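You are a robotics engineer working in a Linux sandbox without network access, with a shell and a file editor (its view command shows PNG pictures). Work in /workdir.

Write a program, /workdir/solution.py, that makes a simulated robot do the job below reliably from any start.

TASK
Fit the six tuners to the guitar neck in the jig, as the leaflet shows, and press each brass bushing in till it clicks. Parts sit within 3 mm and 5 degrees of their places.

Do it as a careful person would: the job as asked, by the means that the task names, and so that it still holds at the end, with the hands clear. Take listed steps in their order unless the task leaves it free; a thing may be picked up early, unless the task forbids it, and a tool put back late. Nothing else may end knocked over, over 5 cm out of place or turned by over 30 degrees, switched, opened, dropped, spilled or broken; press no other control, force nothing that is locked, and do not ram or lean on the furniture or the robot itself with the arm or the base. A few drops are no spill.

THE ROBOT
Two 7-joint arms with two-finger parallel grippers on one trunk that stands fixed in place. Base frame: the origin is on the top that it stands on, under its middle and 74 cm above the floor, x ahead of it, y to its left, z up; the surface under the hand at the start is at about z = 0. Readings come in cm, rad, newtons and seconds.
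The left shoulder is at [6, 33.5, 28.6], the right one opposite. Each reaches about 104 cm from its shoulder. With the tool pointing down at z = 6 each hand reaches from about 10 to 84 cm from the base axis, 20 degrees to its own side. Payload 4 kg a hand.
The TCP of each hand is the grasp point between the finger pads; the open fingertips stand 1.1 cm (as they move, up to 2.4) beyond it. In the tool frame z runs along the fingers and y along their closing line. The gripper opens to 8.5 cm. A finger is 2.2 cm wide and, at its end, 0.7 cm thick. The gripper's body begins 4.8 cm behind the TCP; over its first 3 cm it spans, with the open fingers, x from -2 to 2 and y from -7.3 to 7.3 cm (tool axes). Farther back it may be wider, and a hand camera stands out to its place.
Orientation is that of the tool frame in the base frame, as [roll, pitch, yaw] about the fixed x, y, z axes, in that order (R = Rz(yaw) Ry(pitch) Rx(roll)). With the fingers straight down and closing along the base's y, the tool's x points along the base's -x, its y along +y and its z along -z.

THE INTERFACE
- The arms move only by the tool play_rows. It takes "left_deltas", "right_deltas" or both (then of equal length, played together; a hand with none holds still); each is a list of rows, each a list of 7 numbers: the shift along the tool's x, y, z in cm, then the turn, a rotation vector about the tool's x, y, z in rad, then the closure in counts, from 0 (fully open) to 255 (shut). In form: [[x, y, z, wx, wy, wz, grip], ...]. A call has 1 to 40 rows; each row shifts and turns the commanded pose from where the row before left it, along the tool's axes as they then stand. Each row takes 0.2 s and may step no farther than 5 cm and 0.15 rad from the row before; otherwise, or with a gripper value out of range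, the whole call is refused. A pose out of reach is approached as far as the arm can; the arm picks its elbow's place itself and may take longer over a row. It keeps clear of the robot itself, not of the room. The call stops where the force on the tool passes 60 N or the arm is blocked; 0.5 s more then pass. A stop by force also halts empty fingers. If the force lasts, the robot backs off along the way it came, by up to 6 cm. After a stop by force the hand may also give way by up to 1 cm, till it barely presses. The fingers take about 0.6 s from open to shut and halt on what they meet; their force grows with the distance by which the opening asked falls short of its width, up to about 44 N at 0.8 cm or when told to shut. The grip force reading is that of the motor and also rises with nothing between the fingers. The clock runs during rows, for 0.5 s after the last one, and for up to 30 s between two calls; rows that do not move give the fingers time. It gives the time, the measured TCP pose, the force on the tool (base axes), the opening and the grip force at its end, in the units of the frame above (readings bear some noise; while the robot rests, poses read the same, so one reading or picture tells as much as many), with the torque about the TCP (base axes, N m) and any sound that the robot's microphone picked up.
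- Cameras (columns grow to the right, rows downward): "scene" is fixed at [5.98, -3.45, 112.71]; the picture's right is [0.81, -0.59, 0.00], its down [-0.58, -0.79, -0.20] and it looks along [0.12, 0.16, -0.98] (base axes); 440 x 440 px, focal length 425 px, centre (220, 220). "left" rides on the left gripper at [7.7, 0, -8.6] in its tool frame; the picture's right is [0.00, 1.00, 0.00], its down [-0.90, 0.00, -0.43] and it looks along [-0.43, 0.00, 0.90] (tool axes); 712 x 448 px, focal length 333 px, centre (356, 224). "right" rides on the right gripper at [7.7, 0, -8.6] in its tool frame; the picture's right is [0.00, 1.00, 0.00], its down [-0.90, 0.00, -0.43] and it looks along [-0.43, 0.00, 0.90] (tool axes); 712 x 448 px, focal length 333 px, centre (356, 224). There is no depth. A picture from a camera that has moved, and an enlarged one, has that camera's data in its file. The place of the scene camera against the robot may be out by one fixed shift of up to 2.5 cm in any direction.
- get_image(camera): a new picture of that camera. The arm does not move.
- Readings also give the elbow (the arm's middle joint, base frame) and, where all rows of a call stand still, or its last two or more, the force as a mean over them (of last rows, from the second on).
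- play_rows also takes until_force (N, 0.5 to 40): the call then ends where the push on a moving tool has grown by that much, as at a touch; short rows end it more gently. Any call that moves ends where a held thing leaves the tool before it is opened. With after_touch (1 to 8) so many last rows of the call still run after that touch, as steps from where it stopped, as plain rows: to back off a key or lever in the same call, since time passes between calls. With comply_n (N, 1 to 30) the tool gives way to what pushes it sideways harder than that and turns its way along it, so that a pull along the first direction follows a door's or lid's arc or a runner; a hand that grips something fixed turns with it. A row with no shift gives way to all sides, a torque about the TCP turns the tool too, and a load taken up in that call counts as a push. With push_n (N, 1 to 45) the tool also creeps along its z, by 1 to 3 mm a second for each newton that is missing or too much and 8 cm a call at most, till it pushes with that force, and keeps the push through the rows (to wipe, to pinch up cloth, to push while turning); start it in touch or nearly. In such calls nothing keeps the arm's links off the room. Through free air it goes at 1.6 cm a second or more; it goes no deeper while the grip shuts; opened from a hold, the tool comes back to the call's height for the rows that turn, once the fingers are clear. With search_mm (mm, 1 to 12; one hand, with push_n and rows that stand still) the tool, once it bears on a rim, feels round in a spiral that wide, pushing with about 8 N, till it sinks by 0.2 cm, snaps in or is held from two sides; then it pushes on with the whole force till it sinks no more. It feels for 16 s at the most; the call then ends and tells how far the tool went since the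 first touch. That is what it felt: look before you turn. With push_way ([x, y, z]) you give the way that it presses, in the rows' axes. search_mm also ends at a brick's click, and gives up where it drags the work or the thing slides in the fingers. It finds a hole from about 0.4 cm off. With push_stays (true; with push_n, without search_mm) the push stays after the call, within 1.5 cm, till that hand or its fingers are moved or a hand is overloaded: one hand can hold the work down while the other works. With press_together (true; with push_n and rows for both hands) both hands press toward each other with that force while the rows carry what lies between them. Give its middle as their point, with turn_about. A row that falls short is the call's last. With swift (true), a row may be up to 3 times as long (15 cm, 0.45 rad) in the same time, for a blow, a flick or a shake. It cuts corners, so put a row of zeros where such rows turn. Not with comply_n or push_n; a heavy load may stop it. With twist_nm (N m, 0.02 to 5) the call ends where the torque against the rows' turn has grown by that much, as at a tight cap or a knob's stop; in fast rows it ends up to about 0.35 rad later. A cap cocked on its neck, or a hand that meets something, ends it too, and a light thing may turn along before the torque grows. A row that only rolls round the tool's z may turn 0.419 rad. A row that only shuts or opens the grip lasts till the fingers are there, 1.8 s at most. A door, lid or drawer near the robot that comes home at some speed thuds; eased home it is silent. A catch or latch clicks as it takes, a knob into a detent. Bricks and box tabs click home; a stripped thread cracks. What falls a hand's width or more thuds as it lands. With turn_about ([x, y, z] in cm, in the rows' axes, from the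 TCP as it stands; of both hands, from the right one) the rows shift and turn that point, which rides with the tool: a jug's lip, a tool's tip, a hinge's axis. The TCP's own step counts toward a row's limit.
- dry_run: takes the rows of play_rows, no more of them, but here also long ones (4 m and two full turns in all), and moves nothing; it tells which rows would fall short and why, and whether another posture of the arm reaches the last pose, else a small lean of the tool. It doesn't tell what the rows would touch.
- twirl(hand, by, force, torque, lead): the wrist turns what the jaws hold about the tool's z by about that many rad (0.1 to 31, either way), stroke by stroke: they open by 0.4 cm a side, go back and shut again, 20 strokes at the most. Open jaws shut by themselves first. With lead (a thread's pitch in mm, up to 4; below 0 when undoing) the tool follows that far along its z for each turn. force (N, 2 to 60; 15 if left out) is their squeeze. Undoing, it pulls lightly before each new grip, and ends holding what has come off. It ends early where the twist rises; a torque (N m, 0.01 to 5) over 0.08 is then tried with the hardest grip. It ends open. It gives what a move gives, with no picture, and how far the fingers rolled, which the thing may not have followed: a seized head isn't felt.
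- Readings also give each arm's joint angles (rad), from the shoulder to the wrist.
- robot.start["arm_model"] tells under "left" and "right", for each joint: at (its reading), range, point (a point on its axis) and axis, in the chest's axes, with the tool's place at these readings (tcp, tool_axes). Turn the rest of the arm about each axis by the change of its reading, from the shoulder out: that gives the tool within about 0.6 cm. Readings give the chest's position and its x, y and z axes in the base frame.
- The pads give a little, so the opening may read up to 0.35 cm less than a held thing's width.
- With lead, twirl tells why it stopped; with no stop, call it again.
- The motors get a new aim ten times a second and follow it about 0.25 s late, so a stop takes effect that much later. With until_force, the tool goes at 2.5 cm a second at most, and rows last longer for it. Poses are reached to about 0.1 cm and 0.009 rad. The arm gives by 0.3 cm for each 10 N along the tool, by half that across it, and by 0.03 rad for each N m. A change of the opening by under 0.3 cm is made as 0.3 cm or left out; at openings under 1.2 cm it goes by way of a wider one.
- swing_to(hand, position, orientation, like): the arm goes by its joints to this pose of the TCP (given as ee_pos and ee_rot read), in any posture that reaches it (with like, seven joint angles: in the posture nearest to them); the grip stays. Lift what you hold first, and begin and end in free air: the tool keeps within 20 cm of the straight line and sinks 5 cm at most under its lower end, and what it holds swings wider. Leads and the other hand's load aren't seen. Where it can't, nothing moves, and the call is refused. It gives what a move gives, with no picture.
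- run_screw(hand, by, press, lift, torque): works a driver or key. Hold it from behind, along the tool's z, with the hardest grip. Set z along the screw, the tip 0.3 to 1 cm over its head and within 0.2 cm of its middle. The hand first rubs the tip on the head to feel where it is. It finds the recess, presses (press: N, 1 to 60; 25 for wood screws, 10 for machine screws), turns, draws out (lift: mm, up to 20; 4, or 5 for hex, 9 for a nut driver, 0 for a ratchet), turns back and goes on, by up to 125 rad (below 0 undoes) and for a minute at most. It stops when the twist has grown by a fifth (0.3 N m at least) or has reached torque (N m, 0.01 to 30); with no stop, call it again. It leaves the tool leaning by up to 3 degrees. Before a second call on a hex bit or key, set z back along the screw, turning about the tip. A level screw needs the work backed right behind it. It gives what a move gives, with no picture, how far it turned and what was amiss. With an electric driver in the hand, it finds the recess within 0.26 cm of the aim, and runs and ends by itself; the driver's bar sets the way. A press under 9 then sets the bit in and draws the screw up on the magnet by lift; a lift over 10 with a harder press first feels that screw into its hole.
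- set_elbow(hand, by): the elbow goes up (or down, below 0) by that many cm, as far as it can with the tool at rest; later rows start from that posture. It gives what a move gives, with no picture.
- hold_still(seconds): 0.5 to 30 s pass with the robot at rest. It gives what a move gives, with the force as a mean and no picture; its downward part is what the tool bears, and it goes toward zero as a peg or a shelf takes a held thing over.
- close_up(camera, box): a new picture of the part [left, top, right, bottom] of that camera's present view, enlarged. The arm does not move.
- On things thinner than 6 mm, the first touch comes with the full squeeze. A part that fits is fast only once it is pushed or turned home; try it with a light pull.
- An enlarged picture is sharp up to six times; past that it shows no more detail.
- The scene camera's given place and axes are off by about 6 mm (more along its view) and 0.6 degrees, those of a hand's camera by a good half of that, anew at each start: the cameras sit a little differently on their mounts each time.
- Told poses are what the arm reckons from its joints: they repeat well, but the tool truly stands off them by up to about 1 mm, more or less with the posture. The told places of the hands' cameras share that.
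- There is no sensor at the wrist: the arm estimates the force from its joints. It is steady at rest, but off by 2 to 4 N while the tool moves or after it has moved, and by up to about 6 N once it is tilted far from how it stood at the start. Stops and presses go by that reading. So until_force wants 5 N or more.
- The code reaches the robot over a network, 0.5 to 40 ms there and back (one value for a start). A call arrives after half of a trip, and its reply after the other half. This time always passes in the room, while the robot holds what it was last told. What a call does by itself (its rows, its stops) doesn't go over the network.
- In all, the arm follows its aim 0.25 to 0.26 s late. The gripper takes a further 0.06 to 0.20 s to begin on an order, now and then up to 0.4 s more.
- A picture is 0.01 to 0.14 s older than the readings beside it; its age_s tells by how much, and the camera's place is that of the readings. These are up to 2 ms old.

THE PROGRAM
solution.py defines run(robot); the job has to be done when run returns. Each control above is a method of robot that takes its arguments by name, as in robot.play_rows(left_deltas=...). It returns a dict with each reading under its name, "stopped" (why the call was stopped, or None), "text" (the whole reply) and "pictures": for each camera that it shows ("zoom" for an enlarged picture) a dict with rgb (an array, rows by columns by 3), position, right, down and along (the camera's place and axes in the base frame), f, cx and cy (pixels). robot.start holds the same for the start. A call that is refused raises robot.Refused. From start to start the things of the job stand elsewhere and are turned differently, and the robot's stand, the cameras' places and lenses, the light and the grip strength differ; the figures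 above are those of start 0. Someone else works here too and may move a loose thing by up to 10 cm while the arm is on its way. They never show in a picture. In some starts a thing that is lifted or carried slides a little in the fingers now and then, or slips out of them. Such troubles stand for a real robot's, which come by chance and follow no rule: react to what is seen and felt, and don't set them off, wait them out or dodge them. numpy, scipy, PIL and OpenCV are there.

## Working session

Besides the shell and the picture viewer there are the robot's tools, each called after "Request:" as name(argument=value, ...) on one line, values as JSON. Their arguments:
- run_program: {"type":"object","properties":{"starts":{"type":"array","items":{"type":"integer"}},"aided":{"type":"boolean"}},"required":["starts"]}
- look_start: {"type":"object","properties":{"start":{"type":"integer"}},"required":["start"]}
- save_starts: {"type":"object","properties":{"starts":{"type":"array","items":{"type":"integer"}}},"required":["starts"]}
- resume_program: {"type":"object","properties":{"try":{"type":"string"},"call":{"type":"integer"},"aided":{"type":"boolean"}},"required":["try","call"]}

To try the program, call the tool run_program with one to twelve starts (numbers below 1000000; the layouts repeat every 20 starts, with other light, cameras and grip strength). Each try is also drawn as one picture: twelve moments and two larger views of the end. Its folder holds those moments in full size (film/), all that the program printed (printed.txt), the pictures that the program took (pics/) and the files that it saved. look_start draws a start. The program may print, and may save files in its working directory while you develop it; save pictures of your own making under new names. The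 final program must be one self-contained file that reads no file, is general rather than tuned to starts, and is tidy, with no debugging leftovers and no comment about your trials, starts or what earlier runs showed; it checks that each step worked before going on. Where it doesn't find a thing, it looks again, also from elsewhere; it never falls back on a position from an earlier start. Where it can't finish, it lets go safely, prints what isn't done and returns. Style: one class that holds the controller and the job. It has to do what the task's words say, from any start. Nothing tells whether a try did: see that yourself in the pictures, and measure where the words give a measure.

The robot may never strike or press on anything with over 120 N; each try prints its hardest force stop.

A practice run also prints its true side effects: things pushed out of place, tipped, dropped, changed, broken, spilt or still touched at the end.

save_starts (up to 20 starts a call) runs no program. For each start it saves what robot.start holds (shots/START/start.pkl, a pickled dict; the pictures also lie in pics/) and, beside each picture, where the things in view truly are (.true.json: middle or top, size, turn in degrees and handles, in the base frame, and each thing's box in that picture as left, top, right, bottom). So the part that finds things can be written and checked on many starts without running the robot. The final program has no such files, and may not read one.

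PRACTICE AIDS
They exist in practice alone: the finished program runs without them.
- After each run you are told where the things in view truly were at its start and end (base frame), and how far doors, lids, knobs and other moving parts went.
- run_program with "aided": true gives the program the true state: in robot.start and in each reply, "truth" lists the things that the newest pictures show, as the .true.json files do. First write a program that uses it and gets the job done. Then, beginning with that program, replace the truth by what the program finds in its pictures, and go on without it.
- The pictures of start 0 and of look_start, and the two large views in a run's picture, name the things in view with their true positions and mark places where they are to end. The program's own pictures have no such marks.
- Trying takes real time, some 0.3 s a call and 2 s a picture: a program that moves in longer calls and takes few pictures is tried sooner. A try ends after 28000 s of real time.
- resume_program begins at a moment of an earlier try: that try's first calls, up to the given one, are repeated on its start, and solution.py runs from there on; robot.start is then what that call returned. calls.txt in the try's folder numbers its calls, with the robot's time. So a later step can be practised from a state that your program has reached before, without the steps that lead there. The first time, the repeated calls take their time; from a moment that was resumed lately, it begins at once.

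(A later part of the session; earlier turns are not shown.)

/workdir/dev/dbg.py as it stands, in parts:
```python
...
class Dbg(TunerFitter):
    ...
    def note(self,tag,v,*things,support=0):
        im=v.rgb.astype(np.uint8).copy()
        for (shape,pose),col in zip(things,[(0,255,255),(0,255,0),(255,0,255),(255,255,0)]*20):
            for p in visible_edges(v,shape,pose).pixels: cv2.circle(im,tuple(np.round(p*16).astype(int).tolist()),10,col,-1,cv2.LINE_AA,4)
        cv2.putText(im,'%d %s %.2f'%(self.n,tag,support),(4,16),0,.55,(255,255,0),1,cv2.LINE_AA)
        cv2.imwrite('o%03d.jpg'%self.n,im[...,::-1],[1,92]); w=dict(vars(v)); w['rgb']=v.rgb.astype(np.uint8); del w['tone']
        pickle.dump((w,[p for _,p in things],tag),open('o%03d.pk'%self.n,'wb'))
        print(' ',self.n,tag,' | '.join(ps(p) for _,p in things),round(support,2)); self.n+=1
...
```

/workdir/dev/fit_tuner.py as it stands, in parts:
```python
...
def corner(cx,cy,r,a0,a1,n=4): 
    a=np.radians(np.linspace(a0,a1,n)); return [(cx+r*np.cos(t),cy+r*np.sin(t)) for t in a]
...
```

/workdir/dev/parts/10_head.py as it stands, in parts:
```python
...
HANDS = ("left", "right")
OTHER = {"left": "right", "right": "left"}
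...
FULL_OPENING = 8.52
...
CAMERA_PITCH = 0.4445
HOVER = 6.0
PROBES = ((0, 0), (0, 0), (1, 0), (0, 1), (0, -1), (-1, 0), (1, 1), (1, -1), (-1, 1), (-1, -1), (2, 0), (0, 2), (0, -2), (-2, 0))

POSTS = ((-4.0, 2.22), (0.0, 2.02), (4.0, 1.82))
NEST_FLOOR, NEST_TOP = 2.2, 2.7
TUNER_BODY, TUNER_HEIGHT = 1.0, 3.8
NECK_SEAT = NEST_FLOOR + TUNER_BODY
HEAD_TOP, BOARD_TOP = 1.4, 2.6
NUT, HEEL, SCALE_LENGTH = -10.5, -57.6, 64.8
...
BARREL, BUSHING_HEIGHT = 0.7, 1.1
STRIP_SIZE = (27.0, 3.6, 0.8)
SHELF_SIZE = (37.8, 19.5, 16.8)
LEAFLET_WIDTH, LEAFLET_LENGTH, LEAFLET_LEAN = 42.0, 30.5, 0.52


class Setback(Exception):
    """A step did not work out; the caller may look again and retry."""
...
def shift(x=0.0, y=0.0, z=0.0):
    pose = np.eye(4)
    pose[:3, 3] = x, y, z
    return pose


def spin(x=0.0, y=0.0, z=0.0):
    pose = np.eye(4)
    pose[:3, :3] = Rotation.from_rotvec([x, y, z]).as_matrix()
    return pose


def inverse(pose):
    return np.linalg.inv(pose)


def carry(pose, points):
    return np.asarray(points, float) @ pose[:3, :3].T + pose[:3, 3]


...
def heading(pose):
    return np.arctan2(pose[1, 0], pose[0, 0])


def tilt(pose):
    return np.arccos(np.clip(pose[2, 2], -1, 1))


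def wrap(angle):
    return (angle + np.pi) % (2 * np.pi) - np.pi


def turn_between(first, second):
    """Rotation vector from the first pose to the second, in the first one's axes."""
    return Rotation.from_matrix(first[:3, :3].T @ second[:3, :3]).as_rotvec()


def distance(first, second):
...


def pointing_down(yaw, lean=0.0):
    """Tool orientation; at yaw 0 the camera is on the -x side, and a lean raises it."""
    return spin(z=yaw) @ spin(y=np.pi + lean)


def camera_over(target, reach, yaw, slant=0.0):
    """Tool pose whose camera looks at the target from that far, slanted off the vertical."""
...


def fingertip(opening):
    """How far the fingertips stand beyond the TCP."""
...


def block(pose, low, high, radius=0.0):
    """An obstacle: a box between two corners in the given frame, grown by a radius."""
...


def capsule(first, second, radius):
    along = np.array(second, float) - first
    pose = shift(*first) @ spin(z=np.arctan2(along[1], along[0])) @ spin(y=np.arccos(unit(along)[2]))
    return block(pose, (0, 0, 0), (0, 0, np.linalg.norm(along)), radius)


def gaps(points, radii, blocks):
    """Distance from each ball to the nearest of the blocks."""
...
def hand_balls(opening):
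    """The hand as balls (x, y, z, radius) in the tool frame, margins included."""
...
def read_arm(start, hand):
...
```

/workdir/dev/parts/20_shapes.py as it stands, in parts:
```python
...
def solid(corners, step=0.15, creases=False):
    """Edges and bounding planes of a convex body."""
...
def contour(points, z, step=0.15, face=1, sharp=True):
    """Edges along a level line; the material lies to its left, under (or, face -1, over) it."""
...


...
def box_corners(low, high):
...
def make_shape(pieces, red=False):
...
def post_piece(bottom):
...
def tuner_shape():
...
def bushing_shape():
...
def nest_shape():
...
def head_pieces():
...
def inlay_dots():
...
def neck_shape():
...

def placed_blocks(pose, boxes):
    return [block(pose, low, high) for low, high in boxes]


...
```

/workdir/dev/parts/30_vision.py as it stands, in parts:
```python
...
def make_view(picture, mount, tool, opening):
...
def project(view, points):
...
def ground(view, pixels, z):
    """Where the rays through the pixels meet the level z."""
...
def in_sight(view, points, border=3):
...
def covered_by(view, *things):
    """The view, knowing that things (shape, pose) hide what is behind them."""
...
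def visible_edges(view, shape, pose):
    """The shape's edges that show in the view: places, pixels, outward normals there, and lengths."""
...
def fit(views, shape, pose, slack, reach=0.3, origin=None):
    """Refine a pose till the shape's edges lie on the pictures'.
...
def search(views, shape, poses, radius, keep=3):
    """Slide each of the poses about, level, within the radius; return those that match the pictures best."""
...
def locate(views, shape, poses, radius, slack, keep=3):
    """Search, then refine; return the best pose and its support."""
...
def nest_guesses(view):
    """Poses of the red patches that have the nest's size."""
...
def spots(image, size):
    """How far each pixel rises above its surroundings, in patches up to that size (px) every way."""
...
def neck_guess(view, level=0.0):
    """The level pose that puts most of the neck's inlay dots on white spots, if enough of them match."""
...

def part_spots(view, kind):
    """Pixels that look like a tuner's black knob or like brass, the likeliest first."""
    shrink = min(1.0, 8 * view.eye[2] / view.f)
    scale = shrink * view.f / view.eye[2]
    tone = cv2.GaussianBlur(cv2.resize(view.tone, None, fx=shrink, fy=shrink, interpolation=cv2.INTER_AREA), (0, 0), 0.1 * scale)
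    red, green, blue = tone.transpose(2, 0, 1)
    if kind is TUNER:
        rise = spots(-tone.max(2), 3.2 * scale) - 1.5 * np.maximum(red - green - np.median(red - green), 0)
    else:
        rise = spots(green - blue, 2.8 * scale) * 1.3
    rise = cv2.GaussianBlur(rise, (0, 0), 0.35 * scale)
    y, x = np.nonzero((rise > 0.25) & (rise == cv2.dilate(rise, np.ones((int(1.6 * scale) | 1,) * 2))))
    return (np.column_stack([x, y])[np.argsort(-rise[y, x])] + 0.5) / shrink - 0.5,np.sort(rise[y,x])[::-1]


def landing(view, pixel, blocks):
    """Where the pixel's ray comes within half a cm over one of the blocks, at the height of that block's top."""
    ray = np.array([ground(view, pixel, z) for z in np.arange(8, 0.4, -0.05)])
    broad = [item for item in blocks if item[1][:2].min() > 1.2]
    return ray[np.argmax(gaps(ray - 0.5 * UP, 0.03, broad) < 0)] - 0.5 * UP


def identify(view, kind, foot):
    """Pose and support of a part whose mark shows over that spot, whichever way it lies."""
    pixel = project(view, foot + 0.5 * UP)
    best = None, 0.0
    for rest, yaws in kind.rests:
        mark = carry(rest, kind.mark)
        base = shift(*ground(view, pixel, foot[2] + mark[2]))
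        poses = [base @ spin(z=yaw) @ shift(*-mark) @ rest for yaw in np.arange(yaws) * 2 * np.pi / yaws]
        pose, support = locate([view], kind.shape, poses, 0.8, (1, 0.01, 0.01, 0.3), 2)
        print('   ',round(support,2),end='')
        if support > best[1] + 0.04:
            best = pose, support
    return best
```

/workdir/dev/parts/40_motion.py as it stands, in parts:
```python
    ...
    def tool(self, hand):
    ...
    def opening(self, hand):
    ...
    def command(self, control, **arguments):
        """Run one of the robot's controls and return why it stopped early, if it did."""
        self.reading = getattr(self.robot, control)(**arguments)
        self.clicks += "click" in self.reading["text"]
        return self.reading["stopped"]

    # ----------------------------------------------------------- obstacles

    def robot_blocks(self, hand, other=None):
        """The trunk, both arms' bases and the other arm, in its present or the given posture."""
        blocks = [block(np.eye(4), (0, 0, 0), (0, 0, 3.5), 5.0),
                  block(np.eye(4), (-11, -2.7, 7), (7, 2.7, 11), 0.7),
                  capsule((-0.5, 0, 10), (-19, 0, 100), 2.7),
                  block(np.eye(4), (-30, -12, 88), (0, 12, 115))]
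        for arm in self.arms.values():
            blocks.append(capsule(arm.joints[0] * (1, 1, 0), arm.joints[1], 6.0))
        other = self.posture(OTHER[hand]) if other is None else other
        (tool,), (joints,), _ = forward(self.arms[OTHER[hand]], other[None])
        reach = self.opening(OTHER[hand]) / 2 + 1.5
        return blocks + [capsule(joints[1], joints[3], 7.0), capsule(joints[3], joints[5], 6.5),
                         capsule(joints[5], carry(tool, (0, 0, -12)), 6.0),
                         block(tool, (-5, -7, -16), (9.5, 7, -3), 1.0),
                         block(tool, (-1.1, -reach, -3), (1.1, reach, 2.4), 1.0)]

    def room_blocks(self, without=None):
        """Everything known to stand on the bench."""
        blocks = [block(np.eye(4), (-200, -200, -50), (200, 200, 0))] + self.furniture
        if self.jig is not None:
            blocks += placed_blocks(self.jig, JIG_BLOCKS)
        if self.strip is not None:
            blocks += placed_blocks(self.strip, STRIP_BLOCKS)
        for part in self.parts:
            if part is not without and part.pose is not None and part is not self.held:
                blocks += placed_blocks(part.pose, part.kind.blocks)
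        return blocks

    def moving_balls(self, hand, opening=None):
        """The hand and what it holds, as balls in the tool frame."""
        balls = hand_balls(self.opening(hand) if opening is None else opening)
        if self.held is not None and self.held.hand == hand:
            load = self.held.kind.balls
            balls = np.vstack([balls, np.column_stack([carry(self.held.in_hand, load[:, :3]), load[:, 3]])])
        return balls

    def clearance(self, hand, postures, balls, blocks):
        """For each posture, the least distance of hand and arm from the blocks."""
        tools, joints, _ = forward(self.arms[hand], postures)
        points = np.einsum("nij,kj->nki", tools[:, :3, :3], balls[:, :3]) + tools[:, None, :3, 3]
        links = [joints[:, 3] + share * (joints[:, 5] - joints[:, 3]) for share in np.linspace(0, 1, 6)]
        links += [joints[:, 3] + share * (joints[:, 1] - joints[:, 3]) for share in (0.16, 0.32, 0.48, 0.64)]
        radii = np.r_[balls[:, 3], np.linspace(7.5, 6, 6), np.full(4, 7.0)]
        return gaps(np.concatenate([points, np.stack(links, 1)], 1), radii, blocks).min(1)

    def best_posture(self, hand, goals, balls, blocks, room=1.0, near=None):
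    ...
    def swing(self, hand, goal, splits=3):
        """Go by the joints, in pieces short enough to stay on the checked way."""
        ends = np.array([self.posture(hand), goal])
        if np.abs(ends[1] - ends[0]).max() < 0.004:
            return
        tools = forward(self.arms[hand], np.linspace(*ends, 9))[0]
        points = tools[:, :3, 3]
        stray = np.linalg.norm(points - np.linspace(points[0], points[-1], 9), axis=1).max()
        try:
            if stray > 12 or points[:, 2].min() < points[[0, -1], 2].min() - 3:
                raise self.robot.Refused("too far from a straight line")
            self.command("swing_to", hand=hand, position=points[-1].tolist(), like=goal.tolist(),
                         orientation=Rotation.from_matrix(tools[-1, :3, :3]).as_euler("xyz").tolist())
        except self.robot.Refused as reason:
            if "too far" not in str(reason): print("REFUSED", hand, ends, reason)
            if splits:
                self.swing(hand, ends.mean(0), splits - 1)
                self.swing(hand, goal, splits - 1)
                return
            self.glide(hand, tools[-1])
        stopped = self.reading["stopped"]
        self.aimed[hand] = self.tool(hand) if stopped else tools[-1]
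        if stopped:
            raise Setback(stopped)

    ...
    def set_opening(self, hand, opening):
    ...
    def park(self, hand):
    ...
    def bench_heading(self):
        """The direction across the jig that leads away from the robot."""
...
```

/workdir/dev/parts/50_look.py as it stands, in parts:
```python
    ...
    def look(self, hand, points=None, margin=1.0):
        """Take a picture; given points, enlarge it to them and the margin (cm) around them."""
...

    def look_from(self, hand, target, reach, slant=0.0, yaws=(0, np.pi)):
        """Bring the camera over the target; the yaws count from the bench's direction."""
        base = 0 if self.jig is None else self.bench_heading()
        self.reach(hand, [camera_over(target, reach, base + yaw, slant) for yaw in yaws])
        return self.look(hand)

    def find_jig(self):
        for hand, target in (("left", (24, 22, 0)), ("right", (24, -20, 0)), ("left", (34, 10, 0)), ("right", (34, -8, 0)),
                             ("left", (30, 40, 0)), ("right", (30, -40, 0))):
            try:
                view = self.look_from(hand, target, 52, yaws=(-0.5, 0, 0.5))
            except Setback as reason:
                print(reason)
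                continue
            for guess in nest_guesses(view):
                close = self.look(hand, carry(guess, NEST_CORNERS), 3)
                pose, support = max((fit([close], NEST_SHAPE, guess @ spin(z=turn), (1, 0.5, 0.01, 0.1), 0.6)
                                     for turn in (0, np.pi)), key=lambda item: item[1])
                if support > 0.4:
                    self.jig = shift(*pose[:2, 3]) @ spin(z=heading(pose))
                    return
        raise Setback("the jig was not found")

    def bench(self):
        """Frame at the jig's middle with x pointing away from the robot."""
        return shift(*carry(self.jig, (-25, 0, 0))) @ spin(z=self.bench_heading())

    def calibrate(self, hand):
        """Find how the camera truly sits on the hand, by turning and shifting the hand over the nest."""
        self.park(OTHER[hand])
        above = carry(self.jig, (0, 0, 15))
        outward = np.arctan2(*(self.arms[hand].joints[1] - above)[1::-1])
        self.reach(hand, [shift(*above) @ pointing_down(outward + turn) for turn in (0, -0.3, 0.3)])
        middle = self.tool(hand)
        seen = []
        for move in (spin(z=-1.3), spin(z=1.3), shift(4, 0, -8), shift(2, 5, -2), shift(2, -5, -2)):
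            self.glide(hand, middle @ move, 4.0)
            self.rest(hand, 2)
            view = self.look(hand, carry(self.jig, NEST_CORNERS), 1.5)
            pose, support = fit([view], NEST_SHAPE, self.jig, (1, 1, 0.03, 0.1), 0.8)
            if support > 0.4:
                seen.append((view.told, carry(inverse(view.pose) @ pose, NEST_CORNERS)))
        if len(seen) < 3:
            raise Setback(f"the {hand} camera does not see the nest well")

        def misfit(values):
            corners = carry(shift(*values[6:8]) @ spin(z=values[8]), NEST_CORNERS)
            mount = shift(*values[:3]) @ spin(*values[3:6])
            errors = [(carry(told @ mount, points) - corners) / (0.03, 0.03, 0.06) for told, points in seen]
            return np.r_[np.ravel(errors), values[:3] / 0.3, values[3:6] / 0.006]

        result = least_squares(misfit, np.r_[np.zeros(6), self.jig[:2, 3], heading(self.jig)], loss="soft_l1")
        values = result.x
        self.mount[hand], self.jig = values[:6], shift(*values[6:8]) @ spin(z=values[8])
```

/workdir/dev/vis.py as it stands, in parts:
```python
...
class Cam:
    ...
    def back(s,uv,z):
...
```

```bash
cd /workdir/dev; cp -r parts parts_old1; python - <<'E'
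s=open('parts/10_head.py').read()
s=s.replace('''STRIP_SIZE = (27.0, 3.6, 0.8)
SHELF_SIZE = (37.8, 19.5, 16.8)
LEAFLET_WIDTH, LEAFLET_LENGTH, LEAFLET_LEAN = 42.0, 30.5, 0.52
''','''STEEPEST = 1.08
''')
s=s.replace('''def pointing_down(''','''def levelled(pose, z=0.0):
    return shift(*pose[:2, 3], z) @ spin(z=heading(pose))


def pointing_down(''')
open('parts/10_head.py','w').write(s)

s=open('parts/20_shapes.py').read()
a=s.index('def placed_blocks(')
s=s[:a]+'''def plate_shape(first, last, half_width, z):
    return make_shape([contour([(last, -half_width), (last, half_width), (first, half_width),
                                (first, -half_width), (last, -half_width)], z, 0.6)])


def fixtures():
    """What stands round the jig: shape, blocks, and where to begin looking for it, in the bench's frame."""
    lean = spin(y=0.52)
    panel, shelf = ((0, -21, 0), (0.3, 21, 31)), ((0, -19, 0), (19.2, 19, 18))
    shelf_shape = make_shape([solid(box_corners(*shelf), 1.0, creases=True)])
    pins = [((x - 0.25, -0.25, 0), (x + 0.25, 0.25, 1.5)) for x in np.linspace(-11.25, 11.25, 6)]
    return [
        Record(shape=make_shape([solid(carry(lean, box_corners(*panel)), 1.0)]), pose=shift(24, 7), doubt=9.0, margin=0.3,
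               turns=np.radians(np.arange(-8, 9, 2)),
               blocks=[block(lean, *panel)] + boxes(((8, -21, 0), (19.5, 21, 13)), ((15, -21, 0), (19.5, 21, 26)))),
        Record(shape=shelf_shape, pose=shift(23.5, 55), doubt=3.0, margin=0.5, turns=[0], blocks=boxes(shelf)),
        Record(shape=shelf_shape, pose=shift(23.5, -41), doubt=3.0, margin=0.5, turns=[0],
               blocks=boxes(shelf, ((1.5, -10, 0), (19.2, 12, 24)))),
        Record(shape=plate_shape(-13.5, 13.5, 1.8, 0.8), pose=shift(-10, 3) @ spin(z=np.pi / 2), doubt=2.5, margin=0.0,
               turns=[0], blocks=boxes(((-13.5, -1.8, 0), (13.5, 1.8, 0.8)), *pins))]


DOTS = inlay_dots()
NEST_CORNERS = np.array([(x, y, NEST_TOP) for x in (-6.5, 6.5) for y in (-4.2, 4.2)])
NEST_SHAPE, JIG_SHAPE = nest_shape(), plate_shape(HEEL, 7.5, 4.7, 1.2)
HEAD_SHAPE, POST_SHAPE = make_shape(head_pieces()), make_shape([post_piece(TUNER_BODY + HEAD_TOP)])
JIG_BLOCKS = boxes(((HEEL, -4.7, 0), (7.5, 4.7, 1.2)), ((-6.5, -4.2, 0), (6.5, 4.2, NEST_TOP)),
                   ((-56.1, -4, 0), (-51.1, 4, NECK_SEAT)), ((-54, -3.7, 0), (-53.2, 3.7, 4.7)))
TABLE = boxes(((-200, -200, -50), (200, 200, 0)))

# holds: height along the axis, width there, and how far the fingertips may reach past it.
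# rests: the ways a part can lie, each with the number of headings to try.
# rim, release: heights over its seat where a part first meets it, and to which it is lowered.
TUNER = Record(
    name="tuner", shape=tuner_shape(), count=6, mark=(-3.3, 0, 0.5), balance=(-0.5, 0, 0.8), span=4.8,
    holds=[(2.9, 0.6, (0.9, 0.5, 0.25))], rim=NEST_TOP - NEST_FLOOR, release=-0.5,
    rests=[(np.eye(4), 24), (shift(z=0.94) @ spin(x=np.pi / 2), 24), (shift(z=0.94) @ spin(x=-np.pi / 2), 24),
           (shift(z=3.15) @ spin(y=0.68) @ spin(x=np.pi), 24)],
    blocks=boxes(((-4.1, -0.95, 0), (1, 0.95, TUNER_BODY)), ((-0.3, -0.3, 0), (0.3, 0.3, TUNER_HEIGHT))),
    balls=np.array([(x, y, 0.5, 0.55) for x in (-3.6, -2.4, -0.9, 0.5) for y in (-0.45, 0.45)] + [(0, 0, 3.3, 0.5)]))
BUSHING = Record(
    name="bushing", shape=bushing_shape(), count=6, mark=(0, 0, 0.7), balance=(0, 0, 0.7), span=2.0,
    holds=[(0.87, 1.5, (0.45, 0.3, 0.15)), (0.25, 0.95, (0.35, 0.2, 0.1))],
    rim=TUNER_HEIGHT - TUNER_BODY - HEAD_TOP + BARREL, release=1.2,
    rests=[(np.eye(4), 1), (shift(z=0.75) @ spin(x=np.pi / 2), 18), (shift(z=BUSHING_HEIGHT) @ spin(x=np.pi), 1)],
    blocks=boxes(((-0.7, -0.7, 0), (0.7, 0.7, BUSHING_HEIGHT))), balls=np.array([(0, 0, 0.7, 0.75)]))
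NECK = Record(
    name="neck", shape=neck_shape(), count=1,
    blocks=boxes(((-9, -3.7, 0), (8.1, 3.7, HEAD_TOP)), ((-33, -2.45, 0), (-9, 2.45, 2.7)), ((HEEL, -2.8, 0), (-33, 2.8, 2.7))),
    balls=np.array([(x, y, 1.4, 1.6) for x in np.linspace(HEEL + 1.3, 6.8, 22)
                    for y in ((-1.5, 1.5) if x < NUT else (-2.4, 0, 2.4))]))


'''
open('parts/20_shapes.py','w').write(s)

s=open('parts/10_head.py').read()
s=s.replace('''def capsule(''','''def boxes(*corners):
    return [block(np.eye(4), low, high) for low, high in corners]


def placed(pose, blocks, margin=0.0):
    return [(pose @ middle, half, radius + margin) for middle, half, radius in blocks]


def capsule(''')
open('parts/10_head.py','w').write(s)

s=open('parts/30_vision.py').read()
a=s.index('def part_spots(')
s=s[:a]+'''def part_spots(view, kind):
    """Pixels that look like a tuner's black knob or like brass, the likeliest first."""
    shrink = min(1.0, 8 * view.eye[2] / view.f)
    scale = shrink * view.f / view.eye[2]
    tone = cv2.resize(view.tone, None, fx=shrink, fy=shrink, interpolation=cv2.INTER_AREA)
    tone = cv2.GaussianBlur(tone, (0, 0), 0.1 * scale)
    red, green, blue = tone.transpose(2, 0, 1)
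    if kind is TUNER:
        rise = spots(-tone.max(2), 3.2 * scale) - 1.5 * np.maximum(red - green - np.median(red - green), 0)
    else:
        rise = spots(green - blue, 2.8 * scale)
    rise = cv2.GaussianBlur(rise, (0, 0), 0.35 * scale)
    y, x = np.nonzero((rise > 0.21) & (rise == cv2.dilate(rise, np.ones((int(1.6 * scale) | 1,) * 2))))
    return (np.column_stack([x, y])[np.argsort(-rise[y, x])] + 0.5) / shrink - 0.5


def resting_poses(view, pixel, kind, blocks):
    """For each way to lie, the poses on top of the blocks that put the part's mark at the pixel."""
    levels = {round(middle[2, 3] + half[2], 1) for middle, half, _ in blocks if half[:2].min() > 1}
    for rest, count in kind.rests:
        mark = carry(rest, kind.mark)
        turned = [spin(z=2 * np.pi * k / count) @ shift(*-mark) @ rest for k in range(count)]
        options = [(level, shift(*ground(view, pixel, level + mark[2])) @ pose)
                   for level in levels if level < 7 for pose in turned]
        feet = np.array([(*carry(pose, kind.balance)[:2], level) for level, pose in options])
        poses = [pose for (_, pose), gap in zip(options, gaps(feet, 0, blocks)) if abs(gap) < 0.3]
        if poses:
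            yield poses


def settle(views, kind, pose):
    """Refine a loose part's pose; it leaves its level or tips only where the pictures clearly say so."""
    turn = 0.001 if kind is BUSHING and abs(pose[2, 2]) > 0.95 else 0.3
    flat = fit(views, kind.shape, pose, (1, 0.005, 0.003, turn), 0.2)
    free = fit(views, kind.shape, pose, (1, 0.3, 0.3, turn), 0.4)
    return free if free[1] > flat[1] + 0.12 else flat


def identify(view, kind, groups):
    """The best of the groups of likely poses, refined, and its support."""
    fits = [settle([view], kind, pose) for poses in groups for pose in search([view], kind.shape, poses, 0.9, 2)]
    return max(fits, key=lambda item: item[1], default=(None, 0.0))


'''
open('parts/30_vision.py','w').write(s)
E
cat > parts/25_grips.py <<'E'
def grips_for(part):
    """Ways to hold a tuner or bushing as it lies, the best first.

    The jaws close level and square to the part's axis.  Each way has tool poses in the
    part's frame, from a deep and central hold to one by the fingertips' corner.
    """
    up = part.pose[2, :3]
    standing = abs(up[2]) > 0.95
    yaws = np.radians(np.arange(-180, 180, 15)) if standing else wrap(np.arctan2(up[1], up[0]) + np.array([0, np.pi]))
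    solids = [planes for planes in part.kind.shape.solids if planes is not None]
    grips = []
    for z, width, bites in part.kind.holds:
        tip = fingertip(width)
        pads = [(x, side * (width / 2 + 0.09), tip - back)
                for x in np.linspace(-1.1, 1.1, 9) for side in (-1, 1) for back in np.arange(0, 2, 0.3)]
        for lean in np.radians(np.arange(-180, 180, 10 if standing else 6)):
            for yaw in yaws:
                turned = pointing_down(yaw, lean)
                if slant(part.pose @ turned) > STEEPEST:
                    continue
                poses = [shift(z=z) @ turned @ shift(aside, 0, bite - tip)
                         for aside in (0, 0.35, -0.35, 0.6, -0.6) for bite in bites]
                hidden = 0.25 * yaw ** 2 if part.kind is TUNER else 1.5 - width
                grips.append(Record(poses=poses, pads=pads, solids=solids, width=width,
                                    cost=slant_cost(part.pose @ turned) + hidden))
    return sorted(grips, key=lambda grip: grip.cost)


def pads_free(grip, pose):
    """Whether the pads meet the part only where it has the grip's width."""
    points = carry(pose, grip.pads)
    return all((points @ planes[:, :3].T + planes[:, 3]).max(1).min() > 0.07 for planes in grip.solids)


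def slant(tool):
    return np.pi - tilt(tool)


def slant_cost(tool):
    return 1.25 * slant(tool) ** 2 + 0.3 * slant(tool)


def elbow_room(tool, opening, blocks):
    """How far the hand stays from the blocks at the pose, and on its way there and back."""
    balls = hand_balls(opening)
    points = np.array([carry(step, balls[:, :3]) for step in (tool, shift(z=2) @ tool, tool @ shift(z=-2.5))])
    return (gaps(points, balls[:, 3], blocks) - np.clip(-0.15 * balls[:, 2], 0, 0.5)).min()


def drop_height(tool, width):
    """How far the tool has to stay above the pose to keep its fingertips off the table."""
    corners = [(x, 0, fingertip(width)) for x in (-1.1, 1.1)]
    return max(0.0, 0.1 - carry(tool, corners)[:, 2].min())


E
sed -i 's/elbow_room/hand_room/' parts/25_grips.py
cat > parts/35_class.py <<'E'
class TunerFitter:
    """Controls both arms and does the job."""

    def __init__(self, robot):
        self.robot, self.reading = robot, robot.start
        self.arms = {hand: read_arm(robot.start, hand) for hand in HANDS}
        self.aimed = {hand: self.tool(hand) for hand in HANDS}
        self.closure = dict.fromkeys(HANDS, 0)
        self.mount = {hand: np.zeros(6) for hand in HANDS}
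        self.lens = {}
        for hand in HANDS:
            view = make_view(robot.start["pictures"][hand], self.mount[hand], self.tool(hand), FULL_OPENING)
            self.lens[hand] = Record(place=inverse(self.tool(hand)) @ view.told, f=view.f, centre=view.centre, size=view.size)
        self.jig = self.held = self.clue = None
        self.fixtures, self.parts, self.seats, self.duds = [], [], [], []
        self.clicks = 0

E
python - <<'E'
s=open('parts/40_motion.py').read()
s=s.replace('''        self.clicks += "click" in self.reading["text"]
        return self.reading["stopped"]
''','''        self.clicks += "click" in self.reading["text"]
        stopped, part = self.reading["stopped"], self.held
        if part is not None and ("left the tool" in str(stopped) or self.opening(part.hand) < part.width - 0.45):
            part.pose, self.held = self.tool(part.hand) @ part.in_hand, None
            self.aimed = {hand: self.tool(hand) for hand in HANDS}
            self.forget(part)
            raise Setback(f"the {part.kind.name} slipped out of the fingers")
        return stopped

    def known(self, kind):
        return [part for part in self.parts if part.kind is kind]

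    def loose(self, kind):
        return [part for part in self.known(kind) if part.seat is None]

    def forget(self, part):
        """Give the part up as lost, and remember where to begin looking for it."""
        self.parts = [other for other in self.parts if other is not part]
        self.clue, self.duds = carry(part.pose, part.kind.shape.centre) * (1, 1, 0), []
        if part.seat is not None:
            part.seat.part = None
''')
a=s.index('    def room_blocks('); b=s.index('    def moving_balls(')
s=s[:a]+'''    def fixed_blocks(self):
        """The table, the wall and what stands fixed there; till the jig is found, a guess at their height."""
        if self.jig is None:
            return placed(shift(z=21), TABLE)
        blocks = TABLE + placed(self.jig, JIG_BLOCKS) + [block(self.bench(), (42, -200, 0), (60, 200, 200))]
        for item in self.fixtures:
            blocks += placed(item.pose, item.blocks, max(item.doubt, item.margin))
        return blocks

    def part_blocks(self, parts):
        return [item for part in parts if part is not self.held for item in placed(part.pose, part.kind.blocks)]

    def room_blocks(self, without=None):
        """Everything known to stand on the bench."""
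        return self.fixed_blocks() + self.part_blocks(part for part in self.parts if part is not without)

'''+s[b:]
s=s.replace('''        return gaps(np.concatenate([points, np.stack(links, 1)], 1), radii, blocks).min(1)
''','''        upper, offsets = (joints[:, 3] - joints[:, 1])[:, None], points - joints[:, None, 1]
        shares = np.clip((offsets * upper).sum(2) / (upper ** 2).sum(2), 0, 1)
        own = np.linalg.norm(offsets - shares[..., None] * upper, axis=2) - balls[:, 3] - 7
        return np.minimum(own.min(1), gaps(np.concatenate([points, np.stack(links, 1)], 1), radii, blocks).min(1))
''')
s=s.replace('''the least distance of hand and arm from the blocks."""''','''the least distance of hand and arm from the blocks, and of hand from upper arm."""''')
s=s.replace('''print("REFUSED", hand, ends, reason)''','''print("REFUSED", hand, ends, reason)  #D''').replace('''except self.robot.Refused as reason:
            if "too far"''','''except self.robot.Refused as reason:  #D except self.robot.Refused:
            if "too far"''')
open('parts/40_motion.py','w').write(s)

s=open('parts/50_look.py').read()
a=s.index('    def look_from(')
b=s.index('    def calibrate(')
s=s[:a]+'''    def look_from(self, hand, target, reach, slant=0.0, yaws=(0, np.pi)):
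        """Bring the camera over the target; the yaws count from the bench's direction."""
        base = 0 if self.jig is None else self.bench_heading()
        self.reach(hand, [camera_over(target, reach, base + yaw, slant) for yaw in yaws])

    def overlook(self, target, reach, slant=0.0, yaws=np.radians(np.arange(0, 360, 30))):
        """Bring the handier camera over the target; return its hand, or None if neither gets there."""
        def remoteness(hand):
            return abs(np.linalg.norm((self.arms[hand].joints[1] - target)[:2]) - 35)

        for hand in sorted(HANDS, key=remoteness):
            try:
                self.park(OTHER[hand])
                self.look_from(hand, target, reach, slant, yaws)
            except Setback as reason:
                print(reason)
                continue
            if self.closure[hand]:
                self.set_opening(hand, FULL_OPENING)
            return hand
        return None

    def find_jig(self):
        for hand, target in (("left", (24, 22, 0)), ("right", (24, -20, 0)), ("left", (34, 10, 0)), ("right", (34, -8, 0)),
                             ("left", (30, 40, 0)), ("right", (30, -40, 0))):
            try:
                self.look_from(hand, target, 52, yaws=(-0.5, 0, 0.5))
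            except Setback as reason:
                print(reason)
                continue
            for guess in nest_guesses(self.look(hand)):
                close = self.look(hand, carry(guess, NEST_CORNERS), 3)
                pose, support = max((fit([close], NEST_SHAPE, guess @ spin(z=turn), (1, 0.5, 0.01, 0.1), 0.6)
                                     for turn in (0, np.pi)), key=lambda item: item[1])
                if support > 0.4:
                    self.jig, self.fixtures = levelled(pose), fixtures()
                    for item in self.fixtures:
                        item.pose = self.bench() @ item.pose
                    return
        raise Setback("the jig was not found")

    def bench(self):
        """Frame at the jig's middle with x pointing away from the robot."""
        return shift(*carry(self.jig, (-25, 0, 0))) @ spin(z=self.bench_heading())

'''+s[b:]+'''
    # ----------------------------------------------------------- searching

    def survey(self):
        """Look the bench over: measure the furniture and note the parts."""
        views = []
        for x, y, slant, yaws in OUTLOOKS:
            hand = self.overlook(carry(self.bench(), (x, y, 0)), 55, slant, yaws)
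            if hand:
                views.append(self.look(hand))
                self.measure_fixtures(views)
                self.scan(hand, views[-1])

    def measure_fixtures(self, views):
        for item in self.fixtures:
            seen = sum(visible_edges(view, item.shape, item.pose).lengths.sum() for view in views)
            if seen > 45:
                poses = [item.pose @ spin(z=turn) for turn in item.turns]
                pose, support = locate(views, item.shape, poses, max(item.doubt, 1.5), (1, 0.003, 0.0003, 0.02))
                print("  fixture", round(seen), ps(inverse(self.bench()) @ pose), round(support, 2))  #D
                if support > 0.45:
                    item.pose, item.doubt = levelled(pose), 0.0
            views = [covered_by(view, (item.shape, item.pose)) for view in views]

    def on_table(self, point):
        x, y, _ = carry(inverse(self.bench()), point)
        return -44 < x < 41 and -59 < y < 73

    def scan(self, hand, view):
        """Take a closer look at whatever in the view may be a part that is not yet known."""
        if not self.known(NECK):
            self.spot_neck(view)
        tall = [item for item in self.fixed_blocks() + self.robot_blocks(hand)[:6] if item[0][2, 3] > 3 and item[2] < 7]
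        for kind in (TUNER, BUSHING):
            for pixel in part_spots(view, kind):
                point = ground(view, pixel, 0.6)
                ray = np.linspace(point, view.eye, 200)
                if (len(self.known(kind)) == kind.count or not self.on_table(point) or not in_sight(view, ray[:1], 8)[0]
                        or gaps(ray, -1, tall).min() < 0 or gaps(ray, 0.3, self.part_blocks(self.known(kind))).min() < 0
                        or any(np.linalg.norm(point - dud) < 1 for dud in self.duds)):
                    continue
                pose = self.examine(hand, kind, point)[0]
                if pose is None:
                    self.duds.append(point)
                elif all(distance(pose, other.pose) > 0.9 for other in self.known(kind)):
                    self.note_part(kind, pose)

    def spot_neck(self, view):
        for level in (0.0, 1.2, NECK_SEAT):
            score, guess = neck_guess(view, level)
            if score > 5.4:
                pose, support = fit([view], NECK.shape, guess, (1, 0.01, 0.001, 0.03), 0.6)
                print("  neck", level, round(score, 1), ps(pose), round(support, 2))  #D
                if support > 0.62:
                    return self.note_part(NECK, pose)

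    def note_part(self, kind, pose):
        part = Record(kind=kind, pose=pose, seat=None, setbacks=0)
        self.parts.append(part)
        for seat in self.seats:
            if seat.kind is kind and seat.part is None and self.sits(kind, inverse(self.jig @ seat.pose) @ pose):
                seat.part, part.seat = part, seat

    @staticmethod
    def sits(kind, offset):
        """Whether a part that is off its seat by so much has found its way into it."""
        return (np.linalg.norm(offset[:2, 3]) < 0.25 and offset[2, 3] < kind.rim - 0.3
                and (tilt(offset) < 0.3 if kind is BUSHING else np.linalg.norm(turn_between(np.eye(4), offset)) < 0.07))

    def examine(self, hand, kind, point, *guesses):
        """Enlarge the picture round the point; return how a part lies whose mark is there (or None), and the view."""
        view = self.look(hand, [point], kind.span)
        pixel = project(view, point)
        groups = list(resting_poses(view, pixel, kind, self.fixed_blocks() + self.part_blocks(self.known(NECK))))
        for pose in (*guesses, *(self.jig @ seat.pose for seat in self.seats if seat.kind is kind and seat.part is None)):
            mark = carry(pose, kind.mark)
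            if np.linalg.norm(ground(view, pixel, mark[2]) - mark) < 1.5:
                groups.append([pose])
        pose, support = identify(view, kind, groups)
        self.note("examine", view, *([] if pose is None else [(kind.shape, pose)]), support=support)  #D
        return pose if support > 0.5 else None, view

    def look_round(self, kind, thorough):
        """Look for missing parts: where one was last, then all over the bench, and if need be from close by."""
        def count():
            return len(self.known(kind))

        before, reach = count(), 55 if kind is NECK else 30
        outlooks = [] if self.clue is None else [(self.clue, reach), (self.clue, 45, -0.4)]
        outlooks += [(carry(self.bench(), (x, y, 0)), 55, slant, yaws) for x, y, slant, yaws in OUTLOOKS]
        if thorough:
            self.duds = []
            outlooks += [(carry(self.bench(), (x, y, 0)), reach + 8, slant) for slant in (0, -0.5)
                         for y in (25, 5, 45, -15, -35) for x in (-28, -10, 10, 26)]
        self.clue = None
        for outlook in outlooks:
            hand = self.overlook(*outlook)
            if hand:
                self.scan(hand, self.look(hand))
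            if count() > before:
                return

'''
open('parts/50_look.py','w').write(s)
s=open('parts/10_head.py').read()
s=s.replace('''HOVER = 6.0
''','''HOVER = 6.0
FACING, ANY_WAY = (np.pi, 2.85, -2.85), (0, 0.3, -0.3, np.pi, 2.8, -2.8)
OUTLOOKS = ((16, -10, -0.35, FACING), (-14, -10, 0, ANY_WAY), (16, 32, -0.35, FACING), (-14, 32, 0, ANY_WAY))
''')
open('parts/10_head.py','w').write(s)
E
```

```text
(no output)
```

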